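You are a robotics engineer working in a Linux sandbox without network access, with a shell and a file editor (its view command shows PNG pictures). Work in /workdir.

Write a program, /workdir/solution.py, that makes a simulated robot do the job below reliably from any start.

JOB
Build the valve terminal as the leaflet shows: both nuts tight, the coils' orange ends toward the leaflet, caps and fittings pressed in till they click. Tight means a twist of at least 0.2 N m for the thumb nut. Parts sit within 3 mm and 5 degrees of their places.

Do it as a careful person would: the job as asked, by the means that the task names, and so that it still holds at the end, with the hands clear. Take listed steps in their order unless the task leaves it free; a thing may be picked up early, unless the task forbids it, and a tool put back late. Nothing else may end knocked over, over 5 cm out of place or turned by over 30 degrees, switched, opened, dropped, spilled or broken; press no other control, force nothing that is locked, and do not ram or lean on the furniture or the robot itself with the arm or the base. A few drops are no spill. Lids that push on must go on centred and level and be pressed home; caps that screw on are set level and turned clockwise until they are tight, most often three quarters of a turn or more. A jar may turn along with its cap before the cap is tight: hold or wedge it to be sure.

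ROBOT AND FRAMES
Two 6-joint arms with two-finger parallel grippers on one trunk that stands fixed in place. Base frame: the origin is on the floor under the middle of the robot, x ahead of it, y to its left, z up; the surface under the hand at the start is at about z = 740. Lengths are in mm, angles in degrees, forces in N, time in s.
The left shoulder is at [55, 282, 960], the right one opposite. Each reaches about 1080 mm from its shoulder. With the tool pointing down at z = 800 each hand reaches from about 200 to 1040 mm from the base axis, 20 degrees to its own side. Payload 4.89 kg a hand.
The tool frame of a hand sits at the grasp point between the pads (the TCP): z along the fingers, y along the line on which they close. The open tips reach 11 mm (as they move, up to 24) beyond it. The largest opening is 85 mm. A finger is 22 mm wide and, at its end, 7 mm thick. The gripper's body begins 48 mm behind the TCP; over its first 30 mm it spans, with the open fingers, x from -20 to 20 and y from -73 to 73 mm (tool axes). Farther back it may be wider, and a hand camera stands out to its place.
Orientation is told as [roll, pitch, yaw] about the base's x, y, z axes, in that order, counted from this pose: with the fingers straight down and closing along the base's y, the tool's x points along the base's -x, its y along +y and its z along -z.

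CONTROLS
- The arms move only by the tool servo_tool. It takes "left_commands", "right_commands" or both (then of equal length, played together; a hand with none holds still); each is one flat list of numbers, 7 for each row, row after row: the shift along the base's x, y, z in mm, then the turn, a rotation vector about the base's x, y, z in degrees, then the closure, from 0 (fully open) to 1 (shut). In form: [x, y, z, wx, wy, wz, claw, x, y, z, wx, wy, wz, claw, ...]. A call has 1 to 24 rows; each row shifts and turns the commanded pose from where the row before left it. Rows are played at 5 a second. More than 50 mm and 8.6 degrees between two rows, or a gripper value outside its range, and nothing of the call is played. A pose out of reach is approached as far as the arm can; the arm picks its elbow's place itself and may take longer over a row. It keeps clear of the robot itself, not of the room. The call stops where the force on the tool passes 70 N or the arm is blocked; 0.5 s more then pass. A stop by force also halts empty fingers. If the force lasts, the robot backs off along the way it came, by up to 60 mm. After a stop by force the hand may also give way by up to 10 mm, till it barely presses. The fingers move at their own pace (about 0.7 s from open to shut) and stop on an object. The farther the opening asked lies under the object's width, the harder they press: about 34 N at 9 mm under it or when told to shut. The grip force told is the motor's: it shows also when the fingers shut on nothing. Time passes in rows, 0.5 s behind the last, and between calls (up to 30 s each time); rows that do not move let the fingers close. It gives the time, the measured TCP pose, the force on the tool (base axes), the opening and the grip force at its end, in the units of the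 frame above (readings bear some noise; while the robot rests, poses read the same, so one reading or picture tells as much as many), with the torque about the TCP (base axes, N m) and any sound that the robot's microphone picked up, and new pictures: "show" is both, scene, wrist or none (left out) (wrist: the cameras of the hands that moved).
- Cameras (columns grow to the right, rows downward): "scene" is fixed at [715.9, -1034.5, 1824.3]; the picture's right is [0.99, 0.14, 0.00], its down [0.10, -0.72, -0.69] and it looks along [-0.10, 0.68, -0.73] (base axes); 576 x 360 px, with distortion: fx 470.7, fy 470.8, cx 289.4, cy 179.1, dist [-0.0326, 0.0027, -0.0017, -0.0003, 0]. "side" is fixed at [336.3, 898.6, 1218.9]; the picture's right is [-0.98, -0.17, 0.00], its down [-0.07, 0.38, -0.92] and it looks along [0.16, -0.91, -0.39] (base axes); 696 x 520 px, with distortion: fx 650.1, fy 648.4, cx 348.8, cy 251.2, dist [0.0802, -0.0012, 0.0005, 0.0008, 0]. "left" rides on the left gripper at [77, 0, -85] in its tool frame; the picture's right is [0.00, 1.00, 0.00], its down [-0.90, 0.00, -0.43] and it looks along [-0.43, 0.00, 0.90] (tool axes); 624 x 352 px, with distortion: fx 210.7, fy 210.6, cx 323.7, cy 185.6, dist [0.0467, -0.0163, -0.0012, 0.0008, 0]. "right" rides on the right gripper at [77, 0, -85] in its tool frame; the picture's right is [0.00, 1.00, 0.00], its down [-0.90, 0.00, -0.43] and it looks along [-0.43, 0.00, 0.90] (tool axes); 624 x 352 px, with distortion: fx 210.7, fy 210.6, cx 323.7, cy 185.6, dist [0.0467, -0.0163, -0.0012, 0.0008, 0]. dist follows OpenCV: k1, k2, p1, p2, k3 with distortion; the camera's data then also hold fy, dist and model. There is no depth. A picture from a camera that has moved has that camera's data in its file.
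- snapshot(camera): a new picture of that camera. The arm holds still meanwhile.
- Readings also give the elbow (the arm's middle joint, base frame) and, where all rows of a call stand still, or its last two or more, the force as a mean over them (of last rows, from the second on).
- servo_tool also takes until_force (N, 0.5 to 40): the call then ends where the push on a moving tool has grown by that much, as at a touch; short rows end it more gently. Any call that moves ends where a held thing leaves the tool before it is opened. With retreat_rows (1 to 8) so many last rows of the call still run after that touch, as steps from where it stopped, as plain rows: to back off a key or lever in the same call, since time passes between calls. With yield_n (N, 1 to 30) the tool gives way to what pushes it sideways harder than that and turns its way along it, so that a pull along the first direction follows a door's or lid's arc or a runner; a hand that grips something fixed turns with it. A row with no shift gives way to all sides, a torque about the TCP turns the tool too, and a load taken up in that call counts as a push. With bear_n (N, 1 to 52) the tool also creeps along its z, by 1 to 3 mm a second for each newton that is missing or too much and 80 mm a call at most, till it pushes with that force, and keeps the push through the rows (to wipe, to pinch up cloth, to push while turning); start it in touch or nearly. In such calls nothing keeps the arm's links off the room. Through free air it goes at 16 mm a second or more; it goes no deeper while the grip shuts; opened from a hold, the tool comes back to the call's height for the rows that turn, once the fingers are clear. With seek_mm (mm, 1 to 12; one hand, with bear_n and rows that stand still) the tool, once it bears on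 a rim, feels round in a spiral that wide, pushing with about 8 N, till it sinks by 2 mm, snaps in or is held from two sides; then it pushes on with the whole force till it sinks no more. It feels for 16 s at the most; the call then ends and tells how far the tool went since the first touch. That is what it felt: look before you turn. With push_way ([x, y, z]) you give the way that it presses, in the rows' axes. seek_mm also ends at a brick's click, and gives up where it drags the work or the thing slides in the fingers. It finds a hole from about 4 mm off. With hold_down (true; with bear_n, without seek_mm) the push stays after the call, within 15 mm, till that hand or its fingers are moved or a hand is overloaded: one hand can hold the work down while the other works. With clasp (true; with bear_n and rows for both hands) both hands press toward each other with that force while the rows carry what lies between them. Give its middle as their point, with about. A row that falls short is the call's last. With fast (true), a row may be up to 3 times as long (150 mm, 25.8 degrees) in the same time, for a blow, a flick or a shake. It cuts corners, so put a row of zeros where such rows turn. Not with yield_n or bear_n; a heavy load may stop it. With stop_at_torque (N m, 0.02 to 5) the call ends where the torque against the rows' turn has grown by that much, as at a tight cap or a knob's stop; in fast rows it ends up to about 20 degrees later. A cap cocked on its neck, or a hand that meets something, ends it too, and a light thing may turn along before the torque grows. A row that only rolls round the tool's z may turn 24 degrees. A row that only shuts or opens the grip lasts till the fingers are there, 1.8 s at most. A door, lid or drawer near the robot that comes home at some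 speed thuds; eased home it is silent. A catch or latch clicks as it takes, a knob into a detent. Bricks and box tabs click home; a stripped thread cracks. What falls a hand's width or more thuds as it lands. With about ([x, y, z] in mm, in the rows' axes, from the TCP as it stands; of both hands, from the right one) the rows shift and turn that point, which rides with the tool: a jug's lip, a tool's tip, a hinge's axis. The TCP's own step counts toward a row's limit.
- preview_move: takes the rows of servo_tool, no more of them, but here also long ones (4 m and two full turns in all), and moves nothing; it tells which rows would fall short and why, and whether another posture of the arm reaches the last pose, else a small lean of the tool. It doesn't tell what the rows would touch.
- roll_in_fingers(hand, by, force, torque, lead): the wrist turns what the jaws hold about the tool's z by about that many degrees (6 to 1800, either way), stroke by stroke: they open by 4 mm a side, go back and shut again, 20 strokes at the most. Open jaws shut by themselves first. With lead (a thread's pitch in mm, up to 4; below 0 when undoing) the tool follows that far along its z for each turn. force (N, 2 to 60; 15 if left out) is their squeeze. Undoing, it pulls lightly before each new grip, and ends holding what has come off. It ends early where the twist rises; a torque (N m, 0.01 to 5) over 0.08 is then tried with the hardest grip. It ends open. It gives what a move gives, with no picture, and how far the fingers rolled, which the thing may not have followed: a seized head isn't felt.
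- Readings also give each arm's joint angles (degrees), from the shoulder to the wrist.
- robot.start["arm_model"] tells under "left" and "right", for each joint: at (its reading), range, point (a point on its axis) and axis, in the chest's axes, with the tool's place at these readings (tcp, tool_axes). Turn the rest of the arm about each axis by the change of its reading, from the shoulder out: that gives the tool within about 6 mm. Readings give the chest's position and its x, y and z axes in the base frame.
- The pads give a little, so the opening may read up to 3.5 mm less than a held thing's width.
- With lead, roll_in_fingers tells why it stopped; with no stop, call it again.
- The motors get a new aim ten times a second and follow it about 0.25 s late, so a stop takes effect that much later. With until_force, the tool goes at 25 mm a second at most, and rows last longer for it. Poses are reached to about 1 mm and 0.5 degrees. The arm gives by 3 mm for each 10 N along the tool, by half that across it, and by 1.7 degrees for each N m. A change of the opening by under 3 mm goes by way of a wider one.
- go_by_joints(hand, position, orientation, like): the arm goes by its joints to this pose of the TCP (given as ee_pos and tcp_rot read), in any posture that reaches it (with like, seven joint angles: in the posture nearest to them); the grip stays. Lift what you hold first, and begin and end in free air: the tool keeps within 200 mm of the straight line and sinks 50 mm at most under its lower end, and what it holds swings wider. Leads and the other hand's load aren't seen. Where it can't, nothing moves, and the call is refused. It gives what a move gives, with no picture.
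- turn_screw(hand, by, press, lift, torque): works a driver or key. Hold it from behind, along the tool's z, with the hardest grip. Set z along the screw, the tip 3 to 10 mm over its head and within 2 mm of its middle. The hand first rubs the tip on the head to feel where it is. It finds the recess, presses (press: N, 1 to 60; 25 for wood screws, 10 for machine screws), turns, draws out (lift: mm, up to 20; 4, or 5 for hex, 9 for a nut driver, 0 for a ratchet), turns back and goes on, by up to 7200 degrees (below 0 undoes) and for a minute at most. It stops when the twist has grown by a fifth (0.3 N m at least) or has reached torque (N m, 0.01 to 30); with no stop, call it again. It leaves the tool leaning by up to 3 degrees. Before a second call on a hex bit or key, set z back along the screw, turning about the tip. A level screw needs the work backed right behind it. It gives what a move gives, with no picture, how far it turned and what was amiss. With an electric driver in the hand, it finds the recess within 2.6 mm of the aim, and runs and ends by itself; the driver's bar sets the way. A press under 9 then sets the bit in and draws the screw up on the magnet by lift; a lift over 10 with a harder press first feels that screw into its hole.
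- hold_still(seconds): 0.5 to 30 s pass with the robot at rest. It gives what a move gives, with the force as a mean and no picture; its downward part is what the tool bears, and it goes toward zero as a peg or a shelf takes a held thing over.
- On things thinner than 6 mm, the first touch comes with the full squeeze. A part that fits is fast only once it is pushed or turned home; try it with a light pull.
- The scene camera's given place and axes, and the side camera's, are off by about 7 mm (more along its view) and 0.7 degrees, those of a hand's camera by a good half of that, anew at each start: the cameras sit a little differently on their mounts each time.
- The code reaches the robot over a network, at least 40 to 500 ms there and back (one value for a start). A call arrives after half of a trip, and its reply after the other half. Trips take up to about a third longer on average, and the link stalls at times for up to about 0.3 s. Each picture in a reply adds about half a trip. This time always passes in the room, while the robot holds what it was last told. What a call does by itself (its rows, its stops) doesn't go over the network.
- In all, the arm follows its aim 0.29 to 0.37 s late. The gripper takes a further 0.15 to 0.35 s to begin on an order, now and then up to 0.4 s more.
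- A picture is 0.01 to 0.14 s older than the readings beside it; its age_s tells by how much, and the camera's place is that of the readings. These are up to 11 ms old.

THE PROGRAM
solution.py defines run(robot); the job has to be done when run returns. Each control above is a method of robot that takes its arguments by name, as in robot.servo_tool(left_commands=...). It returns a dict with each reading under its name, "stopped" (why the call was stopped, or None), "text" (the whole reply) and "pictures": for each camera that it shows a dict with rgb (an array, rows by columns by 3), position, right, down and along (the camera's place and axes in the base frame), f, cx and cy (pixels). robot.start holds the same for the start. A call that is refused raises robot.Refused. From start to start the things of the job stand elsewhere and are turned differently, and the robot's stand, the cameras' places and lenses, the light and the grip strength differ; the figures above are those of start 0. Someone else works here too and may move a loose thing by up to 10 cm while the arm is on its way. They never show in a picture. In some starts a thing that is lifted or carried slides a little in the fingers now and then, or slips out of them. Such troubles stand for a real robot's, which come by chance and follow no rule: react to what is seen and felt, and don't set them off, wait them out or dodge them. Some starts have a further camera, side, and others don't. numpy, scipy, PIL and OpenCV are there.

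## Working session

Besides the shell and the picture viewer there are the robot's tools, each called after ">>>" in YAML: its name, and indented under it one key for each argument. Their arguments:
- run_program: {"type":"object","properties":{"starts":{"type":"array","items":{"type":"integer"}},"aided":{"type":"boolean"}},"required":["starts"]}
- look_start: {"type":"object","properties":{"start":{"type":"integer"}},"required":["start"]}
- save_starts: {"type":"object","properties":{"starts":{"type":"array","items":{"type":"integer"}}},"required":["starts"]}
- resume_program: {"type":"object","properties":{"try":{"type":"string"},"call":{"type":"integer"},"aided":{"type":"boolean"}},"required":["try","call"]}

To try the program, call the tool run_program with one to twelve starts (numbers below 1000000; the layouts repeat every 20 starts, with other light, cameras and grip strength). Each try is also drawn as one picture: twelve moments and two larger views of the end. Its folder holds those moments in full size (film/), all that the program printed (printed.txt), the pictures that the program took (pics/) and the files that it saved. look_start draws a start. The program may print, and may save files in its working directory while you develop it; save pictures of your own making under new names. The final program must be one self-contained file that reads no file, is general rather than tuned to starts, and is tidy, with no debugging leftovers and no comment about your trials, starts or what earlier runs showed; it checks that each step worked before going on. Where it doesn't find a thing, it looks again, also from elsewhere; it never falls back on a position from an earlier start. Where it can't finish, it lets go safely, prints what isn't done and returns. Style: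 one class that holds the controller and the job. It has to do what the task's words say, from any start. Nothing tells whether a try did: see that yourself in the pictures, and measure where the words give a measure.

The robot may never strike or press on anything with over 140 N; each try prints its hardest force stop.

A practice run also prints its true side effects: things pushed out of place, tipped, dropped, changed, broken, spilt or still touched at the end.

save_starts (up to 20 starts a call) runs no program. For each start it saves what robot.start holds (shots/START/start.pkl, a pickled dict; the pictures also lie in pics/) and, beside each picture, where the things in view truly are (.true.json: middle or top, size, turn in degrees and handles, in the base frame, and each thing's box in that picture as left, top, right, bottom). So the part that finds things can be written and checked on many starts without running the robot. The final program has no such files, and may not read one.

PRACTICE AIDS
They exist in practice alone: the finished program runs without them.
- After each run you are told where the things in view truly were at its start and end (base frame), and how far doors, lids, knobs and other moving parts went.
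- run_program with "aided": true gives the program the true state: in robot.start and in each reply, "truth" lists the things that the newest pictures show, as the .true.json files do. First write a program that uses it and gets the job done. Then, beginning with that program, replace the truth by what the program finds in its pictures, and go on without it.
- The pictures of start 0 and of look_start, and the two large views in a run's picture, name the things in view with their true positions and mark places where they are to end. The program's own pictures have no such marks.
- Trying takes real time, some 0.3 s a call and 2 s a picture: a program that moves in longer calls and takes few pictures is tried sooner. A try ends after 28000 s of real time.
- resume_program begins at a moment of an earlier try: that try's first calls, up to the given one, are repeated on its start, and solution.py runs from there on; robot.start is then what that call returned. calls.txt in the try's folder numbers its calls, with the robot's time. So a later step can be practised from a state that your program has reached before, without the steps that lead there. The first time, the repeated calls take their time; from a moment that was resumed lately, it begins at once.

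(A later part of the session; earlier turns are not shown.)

```bash
cd /workdir && ls && wc -l src/*.py && cat dev/build.py
```

```text
dev
pics
runs
shots
solution.py
src
src_v1
src_v2
src_v4
src_v5
src_v6
start0
tmp
  136 src/a_geom.py
  235 src/b_models.py
  165 src/c_see.py
  153 src/d_ctrl.py
  255 src/e_find.py
  126 src/f_plan.py
  127 src/g_job.py
  467 src/h_hand.py
 1664 total
import sys, glob, pickle, base64, zlib
s = ''.join(open(f).read() for f in sorted(glob.glob('/workdir/src/*.py')))
a = sys.argv[1:]
if a[:1] == ['dev']:
    state, opts = None, dict(x.split('=') for x in a[1:])
    if 'run' in opts:   # resume with the state of the last event up to call n; the first `seated` parts are seated
        f = open(f'/workdir/runs/{opts["run"]}/events.pkl', 'rb')
        while True:
            try: e = pickle.load(f)
            except EOFError: break
            if e.n > int(opts['n']): break
            last = e
        for p in last.parts[:int(opts.get('seated', 0))]: p.seated = True
        tolist = lambda x: None if x is None else x.tolist()
        state = dict(mount={k: tolist(v) for k, v in last.mount.items()}, balance={k: tolist(v) for k, v in last.balance.items()}, fixtures={k: tolist(v) for k, v in last.fixtures.items()},
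                     parts=[(tolist(p.pose), p.seated) for p in last.parts])
    s += f'\nSTATE = {state!r}\nOPTS = {opts!r}\n' + open('/workdir/dev/hook.py').read()
open('/workdir/solution.py', 'w').write(s); compile(s, 'solution.py', 'exec'); print(len(s.split('\n')), 'lines')
```

```bash
cd /workdir && cat src/a_*.py src/b_*.py
```

```text
"""Builds the valve terminal: finds the parts with the hand cameras, plans grasps clear of the room, seats and checks them."""
from collections import Counter
from functools import lru_cache
from itertools import product
from types import SimpleNamespace as NS

import cv2
import numpy as np
from numpy.linalg import inv, norm
from scipy.ndimage import maximum_filter1d
from scipy.spatial import KDTree
from scipy.spatial.transform import Rotation

HANDS = ('left', 'right')
SIDE, OTHER = {'left': 1, 'right': -1}, {'left': 'right', 'right': 'left'}
DOWN = np.diag([-1.0, 1.0, -1.0])
UP = np.array([0.0, 0.0, 1.0])
FULL_WIDTH, TABLE_HEIGHT = 85.3, 740.0
LENS, LENS_AXIS = np.array([77.0, 0.0, -85.0]), np.array([-0.43, 0.0, 0.9])


def turn(*vector):
    return Rotation.from_rotvec(vector, degrees=True).as_matrix()


def rotvec(rotation):
    return Rotation.from_matrix(rotation).as_rotvec(degrees=True)


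def frame(place=(0, 0, 0), rotation=np.eye(3)):
    pose = np.eye(4)
    pose[:3, :3], pose[:3, 3] = rotation, place
    return pose


def twist(vector):
    return frame(vector[:3], turn(*vector[3:]))


def raised(pose, height):
    return frame((0, 0, height)) @ pose


def apply(pose, points):
    """Points carried by one pose, or by each of a stack of poses."""
    return np.asarray(points) @ np.swapaxes(pose[..., :3, :3], -1, -2) + (pose[:, None, :3, 3] if pose.ndim == 3 else pose[:3, 3])


def unit(vectors):
    return vectors / (norm(vectors, axis=-1, keepdims=True) + 1e-12)


def wrap(angle):
    return (angle + 180) % 360 - 180


def swing(start, end):
    """The shortest turn that takes one direction to another."""
    axis = np.cross(start, end)
    return turn(*unit(axis) * np.degrees(np.arctan2(norm(axis), np.dot(start, end))))


def heading(pose):
    return np.degrees(np.arctan2(pose[1, 0], pose[0, 0]))


def box(paint, x0, x1, y0, y1, z0, z1):
    ring = np.array([[x0, y0], [x1, y0], [x1, y1], [x0, y1]], float)
    return paint, np.c_[ring, [z0] * 4], np.c_[ring, [z1] * 4]


def rod(paint, radius, z0, z1, at=(0, 0), top=None, along_x=False, sides=20):
    angles = np.arange(sides) * 2 * np.pi / sides
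    ring = np.c_[np.cos(angles), np.sin(angles)] * (1 + 3.3 / sides ** 2)
    low, high = np.c_[ring * radius + at, [z0] * sides], np.c_[ring * (top or radius) + at, [z1] * sides]
    return (paint, low[:, [2, 0, 1]], high[:, [2, 0, 1]]) if along_x else (paint, low, high)


def spot(paint, radius, z, at=(0, 0)):
    return rod(paint, radius, z, z + 0.1, at, sides=12)


def shape(*solids):
    """Corners, faces and edges of a thing made of convex prisms."""
    corners, normals, offsets, ends, faces, owner, first = [], [], [], [], [], [], []
    for index, (_, low, high) in enumerate(solids):
        count, corner0, face0 = len(low), sum(map(len, corners)), sum(map(len, normals))
        i = np.arange(count)
        j = (i + 1) % count
        top = np.cross(low[1] - low[0], low[2] - low[1])
        corners.append(np.vstack([low, high]))
        normals.append(unit(np.vstack([np.cross(low[j] - low, high - low), -top, top])))
        offsets.append((normals[-1] * np.vstack([low, low[0], high[0]])).sum(1))
        ends.append(np.vstack([np.c_[i, j], np.c_[i, j] + count, np.c_[j, j + count]]) + corner0)
        faces.append(np.vstack([np.c_[i, [count] * count], np.c_[i, [count + 1] * count], np.c_[i, j]]) + face0)
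        owner.append(np.c_[[index] * 3 * count, np.repeat([0, 1, 2], count)])
        first.append(face0)
    model = NS(solids=solids, corners=np.vstack(corners), normals=np.vstack(normals), offsets=np.concatenate(offsets),
               ends=np.vstack(ends), faces=np.vstack(faces), first=np.array(first), paints=np.array([s[0] for s in solids]))
    model.owner, model.tier = np.vstack(owner).T
    model.sharp = (model.normals[model.faces[:, 0]] * model.normals[model.faces[:, 1]]).sum(1) < 0.4
    model.flat = np.array([norm(high[0] - low[0]) < 0.3 for _, low, high in solids])
    model.middles = np.array([(low.mean(0) + high.mean(0)) / 2 for _, low, high in solids])
    return model


def cast(model, pose, origin, directions):
    """How far each ray runs before it meets each solid of a model."""
    origin = (origin - pose[:3, 3]) @ pose[:3, :3]
    slope = (directions @ (pose[:3, :3] @ model.normals.T)).astype(np.float32)
    with np.errstate(divide='ignore', invalid='ignore'):
        run = (model.offsets - model.normals @ origin).astype(np.float32) / slope
    enter = np.maximum.reduceat(np.where(slope < 0, run, -np.inf), model.first, axis=1)
    leave = np.minimum.reduceat(np.where(slope >= 0, run, np.inf), model.first, axis=1)
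    return np.where((enter < leave) & (enter > 0), enter, np.inf)


def project(view, points):
    local = (points - view.pose[:3, 3]) @ view.pose[:3, :3]
    depth = np.maximum(local[..., 2], 2)
    x, y = local[..., 0] / depth, local[..., 1] / depth
    k1, k2, p1, p2, k3 = view.dist
    r2 = np.minimum(x * x + y * y, 3.6)
    gain = 1 + r2 * (k1 + r2 * (k2 + r2 * k3))
    return np.stack([x * gain + 2 * p1 * x * y + p2 * (r2 + 2 * x * x),
                     y * gain + 2 * p2 * x * y + p1 * (r2 + 2 * y * y)], -1) * view.focal + view.centre


def sample(image, pixels):
    pixels = np.clip(pixels, -1e4, 1e4).astype(np.float32)
    return cv2.remap(image, pixels[..., 0], pixels[..., 1], cv2.INTER_LINEAR, borderMode=cv2.BORDER_REPLICATE)


def tip_reach(width):
    """How far the finger tips stand beyond the TCP at this opening."""
    return np.sqrt(57.5 ** 2 - (width / 2 - 5.7) ** 2) - 33


def valve(paint, ports):
    return shape(box(paint, -40, 40, -13, 13, 0, 28.1), rod('olive', 4.4, 28.1, 63, (26, 0), sides=12),
                 *[spot('hole', 2.9, 28.1, (x, 0)) for x in (4, -29)],
                 *[rod('metal', 4.3, -52, -40, (y, 14), along_x=True, sides=12) for y in ports])


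def tray(paint, length, width, *contents):
    x, y = length / 2, width / 2
    rims = ((-x, x, -y, 3 - y), (-x, x, y - 3, y), (-x, 3 - x, -y, y), (x - 3, x, -y, y))
    return shape(box(paint, 3 - x, x - 3, 3 - y, y - 3, 0, TRAY_FLOOR), *[box(paint, *rim, 0, TRAY_RIM) for rim in rims], *contents)


def leaflet():
    """A leaning sheet on its stand; the origin is the middle of its lower edge."""
    ring = np.array([[0, 0], [142, 257], [189, 0]], float)
    return shape(('paper', np.insert(ring, 1, -210, axis=1), np.insert(ring, 1, 210, axis=1)))


def fingers(width):
    """Finger tips, fingers, outer and inner links and palm, as limits of boxes in the tool frame."""
    half, tip = width / 2, tip_reach(width)
    one_side = ((11, half, half + 7.5, tip - 7, tip), (11, half, half + 13, tip - 41, tip - 7),
                (14, half, half + 33, -80, tip - 41), (20, half - 2, half + 14, -80, tip - 45))
    return [(-x, x, *sorted([side * y0, side * y1]), z0, z1) for side in (1, -1) for x, y0, y1, z0, z1 in one_side] + [(-21, 21, -44, 44, -80, -48)]


@lru_cache(None)
def hand_points(width):
    """Points all over the hand, its camera and its wrist, the densest on the fingers."""
    bulk = [(-16, 16, -70, 70, -105, -62), (55, 105, -32, 32, -125, -70), (-58, 60, -35, 35, -125, -80), (-45, 45, -45, 45, -200, -100)]
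    points = []
    for limits in fingers(width) + bulk:
        low, high = np.reshape(limits, (3, 2)).T
        gap = 4 if high[0] == 11 else 8 if low[2] == -80 else 15
        grid = np.stack(np.meshgrid(*[np.linspace(a, b, int((b - a) / gap) + 2) for a, b in zip(low, high)]), -1).reshape(-1, 3)
        points.append(grid[((grid == low) | (grid == high)).any(1)])
    return np.vstack(points)


ROWS = (75, 25, -25, -75)
PORTS = ((24, 156), (-24, 156), (24, -158), (-30, -158))
STUDS = ((-12.5, 116), (-12.5, -116))
DECK, TRAY_FLOOR, TRAY_RIM, RACK_TOP, STEM = 24, 4, 9, 18, 15
CUP_TRAY, TABLE_EDGE = (90, -496, -DECK), -345
RACK_HOLES = ((55, 22), (55, -22), (8, 0), (-48, 0))
MODELS = {
    'blue valve': valve('blue', (0,)),
    'white valve': valve('white', (6.3, -6.3)),
    'bar': shape(box('steel', -130, 130, -9, 9, 0, 10), *[spot('hole', 3.5, 10, (x, 0)) for x in (116, -116)]),
    'nut': shape(rod('brass', 12.5, 5, 15.1), rod('brass', 7, 0, 5), spot('hole', 3.2, 15.1), spot('hole', 3.2, -0.1)),
    'coil': shape(box('black', -13, 13, -11.8, 11.8, 0, 26.1), box('orange', 13, 25.1, -9.8, 9.8, 5, 21.5),
                  spot('hole', 4.8, 26.1), spot('hole', 4.8, -0.1), spot('dial', 1.9, 24.2, (19.7, 0))),
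    'cap': shape(rod('red', 9.5, 0, 13.8, top=8.1), spot('hole', 4.8, -0.1)),
    'silencer': shape(rod('brown', 7.7, 20.7, 49.6, top=6.4), rod('black', 7.8, 15, 20.7), rod('black', 3.2, 0, 15, sides=12)),
    'gauge': shape(rod('black', 19.6, 26, 46), rod('dial', 18.6, 46, 46.2), rod('brass', 6.5, 15, 26), rod('metal', 3, 0, 15, sides=12)),
    'green fitting': shape(rod('green', 8.6, 15, 32.6, top=8.1), rod('metal', 4.8, 32.6, 46), rod('metal', 3, 0, 15, sides=12)),
    'manifold': shape(box('metal', -48, 48, -180, 180, -DECK, 0), *[box('gasket', -40, 40, y - 12.8, y + 12.8, 0, 0.1) for y in ROWS],
                      *[spot('disc', 3.5, 0.1, (x, y)) for x in (-12.5, 18, 31) for y in ROWS], *[spot('ring', 7.3, 0, at) for at in PORTS]),
    'posts': shape(*[rod('metal', radius, 0, height, at, sides=8) for at in STUDS for radius, height in ((7, 28), (3.2, 55))],
                   *[rod('metal', 2.7, 0, 10, (x, y), sides=8) for x in (4, -29) for y in ROWS], box('metal', -13, 13, -203, 203, -DECK, 8 - DECK)),
    'surroundings': shape(box('wall', 438, 700, -900, 900, -DECK, 900), box('wall', 30, 440, -900, -570, -DECK, 190),
                          box('wall', -100, 30, -900, -660, -DECK, 190)),
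    'cup tray': tray('light', 242, 101, *[rod('cup', 20, TRAY_FLOOR, 33, (x, 0)) for x in (-72, 0, 72)]),
    'leaflet': leaflet(),
    'long tray': tray('light', 370, 84),
    'dark tray': tray('dark', 260, 151),
    'yellow tray': tray('yellow', 161, 151),
    'rack': shape(box('beige', -75, 75, -38, 38, 0, RACK_TOP), *[spot('hole', 4, RACK_TOP, at) for at in RACK_HOLES]),
}
ROUND = ('nut', 'cap', 'silencer', 'gauge', 'green fitting')
FITTINGS = ('silencer', 'gauge', 'green fitting')
ON_TUBES = ('coil', 'cap')
TRAYS = ('long tray', 'dark tray', 'yellow tray')
FURNITURE = ('leaflet', *TRAYS, 'rack')
SURE_MERIT, FAIR_MERIT, LEAST_MERIT = 0.52, 0.4, 0.27
KEY_SOLIDS = {'blue valve': (0,), 'white valve': (0, 1), 'coil': (1,), 'gauge': (0, 1)}
# The mark that tells top from underside: its place, the same place on the other face, how far beside it the face is plain,
# and from how far it can be made out.
MARKS = {'coil': ((19.7, 0, 24.2), (19.7, 0, 2), 5.5, 250), 'cap': ((0, 0, 0), (0, 0, 13.8), 6.5, 400)}
# Parts that look much the same when turned over, and the height about which they do.
WAISTS = {'blue valve': 14, 'white valve': 14, 'coil': 13.1, 'cap': 6.9, 'nut': 10, 'green fitting': 23.8}
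NEEDLE, VALVE_SLOPE = 135, 29.5
EDGE_SIGN = {'gasket': 1, 'disc': -1, 'ring': 1, 'hole': 1}

# Hue and its spread, then the ranges of saturation and value, once the table has its reference colour.
TABLE_COLOUR = np.array([127, 140, 151])
PAINTS = {
    'red': (1, 7, .38, 1, .12, .95), 'orange': (22, 6, .45, 1, .25, .95), 'brass': (44, 7, .42, .8, .15, 1.1),
    'dull brass': (42, 6, .5, .8, .15, .55), 'brown': (37, 5, .35, .65, .14, .5), 'olive': (56, 14, .16, .42, .2, .7),
    'green': (137, 14, .22, .8, .12, .65), 'blue': (214, 6, .45, 1, .14, .9), 'white': (0, 999, 0, .07, .24, 1),
    'dial': (0, 999, 0, .09, .52, 1.2), 'black': (0, 999, 0, 1, .01, .25), 'hole': (0, 999, 0, 1, .01, .2),
    'steel': (215, 200, 0, .14, .13, .36), 'light': (0, 999, 0, .04, .45, .75), 'dark': (0, 999, 0, .05, .22, .42),
    'yellow': (42, 5, .55, 1, .5, .95), 'beige': (45, 12, .11, .2, .35, .85), 'paper': (45, 40, .03, .12, .4, .85),
}


def likeness(rgb, paint):
    """How well colours agree with paints (rows of PAINTS), from 0 to 1."""
    hue, saturation, value = np.moveaxis(cv2.cvtColor(rgb, cv2.COLOR_RGB2HSV), -1, 0)
    middle, spread, s0, s1, v0, v1 = np.moveaxis(np.asarray(paint, np.float32), -1, 0)
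    value = value / 255 + 1e-3
    misfit = (wrap(hue - middle) / spread) ** 2 + ((saturation - np.clip(saturation, s0, s1)) / 0.045) ** 2
    return np.exp(-0.5 * (misfit + (np.log(value / np.clip(value, v0, v1)) / 0.18) ** 2))


def surface(solid, count, rng):
    """Random points on a prism, their normals and the prism's area."""
    _, low, high = solid
    low_next, high_next = np.roll(low, -1, 0), np.roll(high, -1, 0)
    facets = np.concatenate([np.stack(np.broadcast_arrays(*corners), 1) for corners in (
        (low, low_next, high), (low_next, high_next, high), (low.mean(0), low_next, low), (high.mean(0), high, high_next))])
    normals = np.cross(facets[:, 1] - facets[:, 0], facets[:, 2] - facets[:, 0])
    areas = norm(normals, axis=1) / 2
    chosen = rng.choice(len(areas), count, p=areas / areas.sum())
    points = (facets[chosen] * rng.dirichlet([1, 1, 1], count)[..., None]).sum(1)
    return points, unit(normals[chosen]), areas.sum()


def stencils(model, body=48, rim=24, count=160):
    """For many viewing directions: points on the painted faces, and pairs of points astride the silhouette."""
    rng = np.random.default_rng(0)
    painted = [index for index, paint in enumerate(model.paints) if paint in PAINTS]
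    points, normals, areas = zip(*[surface(model.solids[index], 300, rng) for index in painted])
    points, normals, weights, owner = np.vstack(points), np.vstack(normals), np.repeat(areas, 300) ** 0.7, np.repeat(painted, 300)
    height = 1 - (2 * np.arange(count) + 1) / count
    angle = np.arange(count) * np.pi * (3 - np.sqrt(5))
    directions = np.c_[np.sqrt(1 - height ** 2)[:, None] * np.c_[np.cos(angle), np.sin(angle)], height]
    middle, size = model.corners.mean(0), np.ptp(model.corners, axis=0).max()
    colours = np.array([PAINTS.get(paint, PAINTS['hole']) for paint in model.paints], np.float32)
    places, paints, step = [], [], 1.8 + size / 120
    for direction in directions:
        eye = middle + direction * (250 + 2 * size)
        met = cast(model, np.eye(4), eye, unit(points - eye)).min(1)
        chance = weights * np.maximum(normals @ direction, 0) * (met > norm(points - eye, axis=1) - 0.05) + 1e-9
        inside = rng.choice(len(points), body, p=chance / chance.sum())
        view = NS(pose=frame(eye, swing(UP, -direction)), focal=np.array([500, 500]), centre=np.array([0, 0]), dist=np.zeros(5))
        edge, pixels, normal, solid = outline(view, model, np.eye(4), gap=np.clip(size / 20, 1, 8))
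        outward = np.c_[normal, 0 * solid] @ view.pose[:3, :3].T * step
        chance = np.isinf(cast(model, np.eye(4), eye, unit(edge + outward - eye)).min(1)) * np.isin(solid, painted) + 1e-9
        pairs = np.searchsorted(np.cumsum(chance) / chance.sum(), (np.arange(rim) + 0.5) / rim)
        places.append(np.vstack([points[inside], (edge - outward)[pairs], (edge + outward)[pairs]]))
        paints.append(colours[np.r_[owner[inside], solid[pairs], solid[pairs]]])
    return NS(directions=directions, places=np.array(places), paints=np.array(paints), middle=middle, body=body, rim=rim)


@lru_cache(None)
def skin(kind):
    """Points all over a part."""
    rng, model = np.random.default_rng(0), MODELS[kind]
    return np.vstack([model.corners[::3], *[surface(solid, 120, rng)[0] for solid, flat in zip(model.solids, model.flat) if not flat]])


def within(kind, points, margin):
    """Which points, in a part's own frame, lie inside it or less than the margin outside."""
    model = MODELS[kind]
    return (np.maximum.reduceat(points @ model.normals.T - model.offsets, model.first, axis=-1) < margin).any(-1)


def overlap(kind, pose, other_kind, other_pose):
    between = inv(other_pose) @ pose
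    return max(within(other_kind, apply(between, skin(kind)), -1).mean(), within(kind, apply(inv(between), skin(other_kind)), -1).mean()) > 0.04 or \
        norm(apply(between, MODELS[kind].middles[0]) - MODELS[other_kind].middles[0]) < 10


# For each kind of part: how far above its seat it is clear of it, the height of its top, the opening at which the finger tips
# can touch that top, whether it clicks, and where it may be gripped (solid, axis along which the fingers close, extra cost).
KINDS = {
    'blue valve': NS(lead=13, top=28.1, straddle=0, clicks=False, zones=((0, 1, 0), (1, 0, 7))),
    'white valve': NS(lead=13, top=28.1, straddle=0, clicks=False, zones=((0, 1, 0), (1, 0, 7))),
    'bar': NS(lead=30, top=10, straddle=0, clicks=False, zones=((0, 1, 0), (0, 2, 3))),
    'nut': NS(lead=20, top=15, straddle=10, clicks=False, zones=((0, 1, 0),)),
    'coil': NS(lead=39, top=26, straddle=14, clicks=False, zones=((0, 1, 0), (0, 0, 1.5), (0, 2, 3))),
    'cap': NS(lead=13, top=13.8, straddle=0, clicks=True, zones=((0, 1, 0),)),
    'silencer': NS(lead=19, top=50, straddle=0, clicks=True, zones=((0, 1, 0),)),
    'gauge': NS(lead=19, top=46, straddle=0, clicks=True, zones=((0, 1, 0),)),
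    'green fitting': NS(lead=19, top=46, straddle=0, clicks=True, zones=((0, 1, 0),)),
}
NUT_TRAVEL, NUT_TORQUE, TIGHT, STEADY_PULL = 5.3, 0.32, 0.2, 10

# The leaflet's steps: each part and its seat in the manifold's frame, whose x points to the leaflet.
STEPS = [
    *[(kind, frame((0, y, 0))) for kind, y in zip(('blue valve', 'white valve', 'white valve', 'blue valve'), ROWS)],
    ('bar', frame((STUDS[0][0], 0, 28.2), turn(0, 0, 90))),
    *[('nut', frame((*at, 38.3))) for at in STUDS],
    *[('coil', frame((26, y, 28.3))) for y in ROWS],
    *[('cap', frame((26, y, 54.3))) for y in ROWS],
    *[(kind, frame((*at, -14.5))) for kind, at in zip(('silencer', 'silencer', 'gauge', 'green fitting'), PORTS)],
]
CELL, MAP_CORNER, MAP_SIZE = 1.5, np.array([100.0, -900.0]), (760, 1200)
MARGINS, MARGIN_COSTS = (0.5, 2, 4.5, 8, 14), (np.inf, 9, 3.5, 1.2, 0.35, 0)
LEAST_GAP, LOOK_RISE, HANDY_SPOT, MOST_TROUBLES = 2.5, 65, (450, 0), 8
WRIST, WRIST_LINK, WRIST_OFFSET, SHORTEST, LONGEST, SHOULDER_ROOM = 242, 100, 127, 235, 808, 300


def likewise(kind, pose):
    """The poses of a part that cannot be told from this one."""
    if kind in ROUND and abs(pose[2, 2]) < 0.99:
        axis = pose[:3, 2]
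        level = unit(np.cross(UP, axis))
        pose = frame(pose[:3, 3], np.c_[np.cross(level, axis), level, axis])
    return pose @ np.array([frame(rotation=turn(0, 0, yaw)) for yaw in range(0, 360, 15 if kind in ROUND else 180 if kind == 'bar' else 360)])


@lru_cache(None)
def grasps(kind):
    """Tool poses in a part's frame that grip it, the firmest first."""
    model, found = MODELS[kind], []
    for solid, axis, extra in KINDS[kind].zones:
        corners = np.vstack(model.solids[solid][1:])
        if (kind, axis) == ('coil', 0):
            corners = model.corners
        low, high = corners.min(0), corners.max(0)
        centre, size, closing = (low + high) / 2, high - low, np.eye(3)[axis]
        extent = size * (1 - closing) * ([0, 0, 1] if len(model.solids[solid][1]) > 4 else 1)
        contact = centre + np.stack(np.meshgrid(*[np.linspace(-e / 2, e / 2, int(e) + 1) for e in extent]), -1).reshape(-1, 3)
        width, tip = size[axis], tip_reach(size[axis])
        near = hand_points(round(width + 2 * LEAST_GAP))
        near = near[near[:, 2] > -60][::2]
        straight = -UP if axis < 2 else np.eye(3)[1]
        shifts = (0, -3, 3, -6, 6, -9, 9) if size.max() < 50 else (0, -8, 8, -16, 16, -25, 25)
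        for sign, angle, shift, depth in product((1,) if kind in ROUND else (1, -1), range(0, 360, 15), shifts, (10, 7, 4, 2, 0, -2, -5)):
            along = turn(*closing * angle) @ straight
            rotation = np.c_[np.cross(sign * closing, along), sign * closing, along]
            tool = frame(centre - rotation @ [shift, 0, tip - depth], rotation)
            touched = (contact - tool[:3, 3]) @ rotation
            touched = touched[(abs(touched[:, 0]) < 10) & (touched[:, 2] < tip - 1) & (touched[:, 2] > tip - 36)]
            hold = len(touched) ** (1 / np.count_nonzero(extent))
            if hold >= 6:
                weight = (centre - tool[:3, 3]) @ rotation
                cost = extra + 12 / hold + (touched[:, 0].mean() / 6) ** 2 + (weight[0] / 20) ** 2
                if not within(kind, apply(tool, near[:: 1 if extra else 5]), 0.5).any():
                    found.append(NS(tool=tool, width=width, cost=cost))
    return sorted(found, key=lambda grasp: grasp.cost)
```

```bash
cd /workdir && cat src/c_*.py src/d_*.py
```

```text
def shown(view, pixels):
    """Whether pixels lie in the picture and are not behind the hand."""
    if not hasattr(view, 'open'):
        return np.ones(pixels.shape[:-1], bool)
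    index = np.clip(np.rint(pixels), 0, np.array(view.open.shape[::-1]) - 1).astype(int)
    return view.open[index[..., 1], index[..., 0]] > 0


def outline(view, model, pose, others=(), gap=1.5):
    """Points on the edges of a model that a view shows, their pixels, outward normals in the picture and solids."""
    eye = view.pose[:3, 3]
    front = (model.normals @ ((eye - pose[:3, 3]) @ pose[:3, :3]) > model.offsets)[model.faces]
    seen = (front[:, 0] != front[:, 1]) | (front.all(1) & model.sharp)
    edges = np.flatnonzero(np.where(model.flat[model.owner], (model.tier < 2) & front[:, 1], seen))
    ends = apply(pose, model.corners)[model.ends[edges]]
    lengths = np.minimum(norm(project(view, ends[:, 1]) - project(view, ends[:, 0]), axis=1), 700)
    run = np.r_[0, np.cumsum(lengths)]
    stations = np.arange(gap / 2, run[-1], gap)
    index = np.searchsorted(run, stations, 'right') - 1
    along, owner = (ends[:, 1] - ends[:, 0])[index], model.owner[edges[index]]
    points = ends[index, 0] + along * ((stations - run[index]) / lengths[index])[:, None]
    pixels, directions = project(view, points), unit(points - eye)
    depth = cast(model, pose, eye, directions)
    depth[np.arange(len(owner)), owner] = np.inf
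    depth[:, model.flat] = np.inf
    depth = np.hstack([depth, *[cast(*other, eye, directions) for other in others]]).min(1)
    keep = shown(view, pixels) & (depth > norm(points - eye, axis=1) - 0.3)
    points, pixels, along, owner = points[keep], pixels[keep], along[keep], owner[keep]
    normal = unit(project(view, points + along * 1e-3) - pixels)[:, ::-1] * [1, -1]
    normal *= np.sign(((pixels - project(view, apply(pose, model.middles[owner]))) * normal).sum(1) + 1e-9)[:, None]
    return points, pixels, normal, owner


def edge_misses(view, model, pose, reach, others=()):
    """For each outline point: how a shift of it moves its picture, how far off the nearest true edge is, and how clear that is."""
    points, pixels, normal, owner = outline(view, model, pose, others)
    if not len(points):
        return points, points, np.zeros(0), np.zeros(0)
    steps = np.arange(-reach - 1, reach + 1.01, 0.5)
    profile = sample(view.image, pixels[:, None] + normal[:, None] * steps[:, None])
    slope = profile[:, 2:] - profile[:, :-2]
    sign = np.array([EDGE_SIGN.get(paint, 0) for paint in model.paints])[owner, None]
    slope = np.where(sign == 0, norm(slope, axis=2), slope.sum(2) * sign * 0.58)
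    peaks = (slope[:, 1:-1] >= slope[:, :-2]) & (slope[:, 1:-1] > slope[:, 2:])
    best = np.argmax(np.where(peaks, slope[:, 1:-1], 0) * np.exp(-(steps[2:-2] / reach) ** 2), 1)
    row = np.arange(len(best))
    before, peak, after = (slope[row, best + k] for k in range(3))
    miss = steps[best + 2] + 0.25 * np.clip((before - after) / np.minimum(before - 2 * peak + after, -1e-6), -1, 1)
    pull = np.stack([((project(view, points + 0.01 * axis) - pixels) * normal).sum(1) * 100 for axis in np.eye(3)], 1)
    return points, pull, miss, peaks[row, best] * np.maximum(peak, 0) ** 2 / (peak ** 2 + 64)


def levers(pose, points, pull):
    """How the pictures of points move with a shift and a turn of a frame."""
    pull = pull @ pose[:3, :3]
    return np.c_[pull, np.radians(np.cross(apply(inv(pose), points), pull))]


def robust_step(matrix, miss, weight, scale, slack, drift):
    """Least squares that discounts outliers and keeps the whole drift within about the slack; also the share of edges met."""
    step, prior = np.zeros(len(drift)), np.diag(1 / np.square(slack, dtype=float))
    for _ in range(6):
        trust = weight / (1 + ((matrix @ step - miss) / scale) ** 2)
        step = np.linalg.solve(matrix.T @ (matrix * trust[:, None]) + prior, matrix.T @ (trust * miss) - prior @ drift)
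    return step, (weight * np.exp(-((matrix @ step - miss) / 0.7) ** 2)).sum() / max(len(miss), 1)


def fit(views, model, pose, slack, others=(), reaches=(4, 3, 2, 1.5), axes=None):
    """Draws a model onto the edges in the views. The slack counts along and about the given axes, by default the base's."""
    pivot = frame(apply(pose, model.middles[0])) if axes is None else axes
    held, drift, quality = inv(pivot) @ pose, np.zeros(6), 0.0
    for reach in reaches:
        points, pull, miss, weight = map(np.concatenate, zip(*[edge_misses(view, model, pivot @ held, reach, others) for view in views]))
        step, quality = robust_step(levers(pivot, points, pull), miss, weight, reach / 4, slack, drift)
        pivot, drift = pivot @ twist(step), drift + step
    return pivot @ held, quality


def resemblance(views, model, poses, others=()):
    """How much the views look like the model at each pose: the right paints inside, and contrast along the silhouette."""
    if not hasattr(model, 'stencils'):
        model.stencils = stencils(model)
    sheet = model.stencils
    body, rim = slice(sheet.body), slice(sheet.body, sheet.body + sheet.rim)
    sums = np.zeros((4, len(poses)))
    for view in views:
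        eye = view.pose[:3, 3]
        towards = eye - apply(poses, sheet.middle[None])[:, 0]
        index = (np.einsum('pji,pj->pi', poses[:, :3, :3], towards) @ sheet.directions.T).argmax(1)
        points = apply(poses, sheet.places[index])
        pixels = project(view, points)
        colours, seen = sample(view.image, pixels), shown(view, pixels)
        for other in others:
            met = cast(*other, eye, unit(points - eye).reshape(-1, 3)).min(1).reshape(seen.shape)
            seen &= (met > norm(points - eye, axis=2) - 3) | (np.arange(seen.shape[1]) >= rim.stop)
        like = likeness(colours, sheet.paints[index])
        inner, outer = colours[:, rim], colours[:, rim.stop:]
        contrast = 1 - np.exp(-(norm(inner - outer, axis=2) / (0.06 * norm(inner + outer, axis=2) + 6)) ** 2)
        border = contrast * (0.4 + 0.6 * like[:, rim]) * (1 - 0.25 * like[:, rim.stop:])
        astride = seen[:, rim] & seen[:, rim.stop:]
        sums += np.array([(like * seen)[:, body].mean(1), seen[:, body].mean(1), (border * astride).mean(1), astride.mean(1)]) / norm(towards, axis=1) ** 2
    doubt = 0.08 / min(norm(view.pose[:3, 3] - poses[0, :3, 3]) for view in views) ** 2
    return sums[0] / (sums[1] + doubt) * (0.2 + 0.8 * sums[2] / (sums[3] + doubt))


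def merit(views, kind, pose, share, others=()):
    """How sure it is that a thing is at a pose, given the share of its edges that were met."""
    value = resemblance(views, MODELS[kind], pose[None], others)[0] * (0.35 + share)
    if kind in MARKS:
        marked, plain, radius, limit = MARKS[kind]
        agreement = []
        for place, opposite in ((marked, plain), (plain, marked)):
            points, contrasts = apply(pose, np.add(place, [[0, 0, 0], [0, radius, 0], [0, -radius, 0]])), []
            for view in views:
                pixels, towards = project(view, points), view.pose[:3, 3] - points[0]
                facing = unit(towards) @ unit(points[0] - apply(pose, opposite))
                if shown(view, pixels).all() and facing > max(0.5, norm(towards) / limit):
                    centre, *beside = sample(view.image, pixels[None])[0]
                    contrasts.append(min(norm(centre - colour) / norm(centre + colour + 10) for colour in beside))
            if contrasts:
                agreement.append(abs((place is marked) - np.exp(-(np.mean(contrasts) / 0.08) ** 2)))
        value *= 0.5 + 0.5 * np.mean(agreement or [pose[2, 2] > -0.8])
    return value


def read_dial(views, pose):
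    """Turns a gauge's pose about its axis so that the needle lies as the leaflet shows it."""
    angles = np.radians(np.arange(360))
    points = apply(pose, np.stack(np.broadcast_arrays(*np.outer([np.cos(angles), np.sin(angles)], np.arange(6, 13)).reshape(2, 360, -1), 46.3), -1))
    redness = np.zeros(360)
    for view in views:
        pixels = project(view, points)
        if unit(view.pose[:3, 3] - points[0, 0]) @ pose[:3, 2] > 0.5:
            colours = sample(view.image, pixels)
            redness += ((colours[..., 0] - colours[..., 1]) * shown(view, pixels)).mean(1) / norm(view.pose[:3, 3] - points[0, 0])
    redness = sum(np.roll(redness, shift) for shift in range(-4, 5))
    return pose @ frame(rotation=turn(0, 0, redness.argmax() - NEEDLE)) if redness.any() else pose


def restings(kind):
    """Turns that put a thing on each side that it can rest on."""
    upturned = turn(0, -VALVE_SLOPE * ('valve' in kind), 0) @ turn(180, 0, 0)
    sides = [np.eye(3), turn(90, 0, 0), upturned, turn(-90, 0, 0), turn(0, 90, 0), turn(0, -90, 0)]
    return sides[:1 if kind in FURNITURE else 2 if kind == 'bar' else 3 if kind in ROUND else 6]


def lookalikes(kind, pose):
    """Other poses in which a part's body fills the same room; in the first it is turned over."""
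    waist = frame(WAISTS[kind] * UP)
    turns = product((0, 180) if 'valve' in kind else (0,), (180, 0) if kind in ROUND else (180, 90, 270, 0))
    return [pose @ waist @ frame(rotation=turn(0, 0, yaw) @ turn(roll, 0, 0)) @ inv(waist) for yaw, roll in turns if yaw or roll]


def tilt(pose):
    return np.degrees(np.arccos(np.clip(pose[2, 2], -1, 1)))


def lowest(kind, poses):
    return apply(poses, MODELS[kind].corners)[..., 2].min(-1)


def middle(kind, pose):
    return apply(pose, MODELS[kind].middles[0])


class ValveTerminal:
    """Drives the two arms and builds the terminal."""

    class Trouble(Exception):
        """A step went wrong and has to be tried again."""

    def __init__(self, robot):
        self.robot, self.reply, self.heard = robot, robot.start, ''
        self.random = np.random.default_rng(0)
        chest = np.array(robot.start['chest position'], float)
        self.shoulder = {hand: chest + [60, 420 * SIDE[hand], 0] for hand in HANDS}
        self.claw = {hand: 0.0 for hand in HANDS}
        self.mount, self.balance = {}, {hand: np.ones(3, np.float32) for hand in HANDS}
        self.deck, self.table, self.fixtures, self.calibrated = None, TABLE_HEIGHT, {}, False
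        self.parts = [NS(kind=kind, seat=seat, pose=None, merit=0, seated=False) for kind, seat in STEPS]
        self.busy, self.load, self.parked = None, None, set()
        self.failed_poses, self.disputed, self.focus = [], [], None

    # Moving

    def tool(self, hand):
        return frame(self.reply[hand + '_ee_pos'], Rotation.from_euler('xyz', self.reply[hand + '_tcp_rot'], degrees=True).as_matrix() @ DOWN)

    def width(self, hand):
        return float(np.clip(self.reply[hand + '_grip_width'], 0, FULL_WIDTH))

    def attitude(self, hand, pose):
        """A tool pose as place, lean and yaw, the yaw counted within the range of the last joint."""
        lean, arm = swing(-UP, pose[:3, 2]), self.posture(hand, pose)
        yaw = heading(lean.T @ pose[:3, :3] @ DOWN)
        return np.r_[pose[:3, 3], rotvec(lean)[:2], arm.roll + arm.pan + wrap(yaw - arm.roll - arm.pan)]

    def pose_of(self, attitude):
        return frame(attitude[:3], turn(*attitude[3:5], 0) @ turn(0, 0, attitude[5]) @ DOWN)

    def servo(self, hand, rows, show=False, **options):
        """Plays rows of shifts and turns. Gives why they were stopped, or None."""
        for first in range(0, len(rows), 24):
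            numbers = [float(number) for row in rows[first:first + 24] for number in (*row, self.claw[hand])]
            pictures = {'show': 'wrist'} if show and first + 24 >= len(rows) else {}
            self.reply = self.robot.servo_tool(**{hand + '_commands': numbers}, **options, **pictures)
            self.heard += ''.join(line for line in self.reply['text'].split('\n') if 'heard' in line)
            if self.reply['stopped']:
                break
        if self.load and self.load.hand == hand and self.width(hand) < 0.5 * self.load.width:
            part, self.load = self.load.part, None
            raise self.Trouble(f'the {part.kind} slipped out of the fingers')
        return self.reply['stopped']

    def follow(self, hand, corners, step=45, still=1, **options):
        """Goes from where the tool is through these attitudes."""
        path = [self.attitude(hand, self.tool(hand))]
        for corner in corners:
            change = abs(corner - path[-1])
            if change.max() > 0.02:
                count = int(max(norm(change[:3]) / step, (norm(change[3:5]) + change[5]) / 8)) + 1
                path += list(np.linspace(path[-1], corner, count + 1)[1:])
        poses = [self.pose_of(attitude) for attitude in path]
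        rows = [[*(after[:3, 3] - before[:3, 3]), *rotvec(after[:3, :3] @ before[:3, :3].T)] for before, after in zip(poses, poses[1:])]
        return self.servo(hand, rows + [[0] * 6] * max(still, not rows), **options)

    def move(self, hand, goal, **options):
        return self.follow(hand, [self.attitude(hand, goal)], **options)

    def lower(self, hand, goal, force=5, step=4):
        """Goes straight to a pose, but stops at a touch."""
        return self.move(hand, goal, step=step, still=0, until_force=force)

    def lift(self, hand, height, **options):
        return self.move(hand, raised(self.tool(hand), height), **{'step': 15, **options})

    def trim(self, hand, goal, within=0.45):
        """Takes out the error that a move has left."""
        for _ in range(4):
            tool = self.tool(hand)
            shift, rotation = goal[:3, 3] - tool[:3, 3], rotvec(goal[:3, :3] @ tool[:3, :3].T)
            if norm(shift * [1, 1, 0.5]) < within and norm(rotation) < 0.4:
                break
            if norm(shift) > 8 or norm(rotation) > 4:
                self.move(hand, goal, step=20)
            else:
                self.servo(hand, [[*shift * 0.8, *rotation * 0.8], [0] * 6])

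    def travel(self, hand, goal, **options):
        """Goes to a pose over everything in between, the other hand out of the way."""
        if OTHER[hand] not in self.parked:
            self.park(OTHER[hand])
        self.busy = hand
        self.parked.discard(hand)
        for _ in range(2):
            stopped = self.follow(hand, self.route(hand, goal), **options)
            if stopped:
                self.lift(hand, 30)
                raise self.Trouble(f'a move was stopped: {stopped}')
            if norm((self.tool(hand) - goal)[:3, 3]) < 12:
                return
        self.failed_poses.append(goal)
        raise self.Trouble('a pose is out of reach')

    def park(self, hand):
        goal = frame((430, 560 * SIDE[hand], self.table + 260), DOWN)
        self.follow(hand, self.route(hand, goal) if self.deck is not None else [self.attitude(hand, goal)])
        self.parked.add(hand)

    def set_opening(self, hand, width):
        """Sets the opening that the next rows ask for."""
        self.claw[hand] = float(np.clip(1 - width / FULL_WIDTH, 0, 1))

    def open_to(self, hand, width):
        self.set_opening(hand, width)
        self.servo(hand, [[0] * 6])

    # Looking

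    def look(self, hand):
        """A view from the hand's camera where it is now."""
        picture = (self.reply.get('pictures') or {}).get(hand) or self.robot.snapshot(camera=hand)['pictures'][hand]
        tool, axes = self.tool(hand), Rotation.from_matrix(np.c_[picture['right'], picture['down'], picture['along']]).as_matrix()
        view = NS(hand=hand, tool=tool, width=self.width(hand), wrist=frame(tool[:3, 3], axes), rgb=picture['rgb'],
                  focal=np.array([picture['f'], picture.get('fy', picture['f'])]), centre=np.array([picture['cx'], picture['cy']]),
                  dist=np.array(picture.get('dist', np.zeros(5)), float))
        self.mount.setdefault(hand, inv(view.wrist) @ frame(picture['position'], axes))
        return self.develop(view)

    def develop(self, view):
        """Gives a view its place, its colours and its mask of the hand, by the camera's present calibration."""
        view.pose = view.wrist @ self.mount[view.hand]
        view.image = cv2.GaussianBlur(view.rgb.astype(np.float32), (0, 0), 0.5) * self.balance[view.hand]
        view.open = np.zeros(view.rgb.shape[:2], np.uint8)
        view.open[3:-3, 3:-3] = 1
        for limits in fingers(view.width):
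            corners = np.vstack(box('black', *np.add(limits, [-1, 1] * 3))[1:])
            cv2.fillConvexPoly(view.open, cv2.convexHull(np.rint(project(view, apply(view.tool, corners))).astype(np.int32)), 0)
        return view

    def look_from(self, hand, pose):
        """A view from this tool pose, or from as near to it as is clear and within reach."""
        obstacles = self.obstacles(self.things())
        for _ in range(40):
            stretch, outward = self.posture(hand, pose).stretch, unit((pose[:3, 3] - self.shoulder[hand]) * [1, 1, 0])
            if not SHORTEST < stretch < LONGEST - 10:
                pose = frame(outward * (10 if stretch <= SHORTEST else -10)) @ pose
            elif self.room(obstacles, raised(pose, -15)[None], 0)[0] < len(MARGINS):
                pose = frame((-7, 0, 7)) @ pose
        self.set_opening(hand, 0)
        self.travel(hand, pose, still=2, show=True)
        return self.look(hand)

    def look_at(self, hand, place, yaw, lean, distance):
        rotation = turn(*lean, 0) @ turn(0, 0, yaw) @ DOWN
        return self.look_from(hand, frame(place - rotation @ (LENS + distance * unit(np.array([-0.3, 0, 0.95]))), rotation))
```

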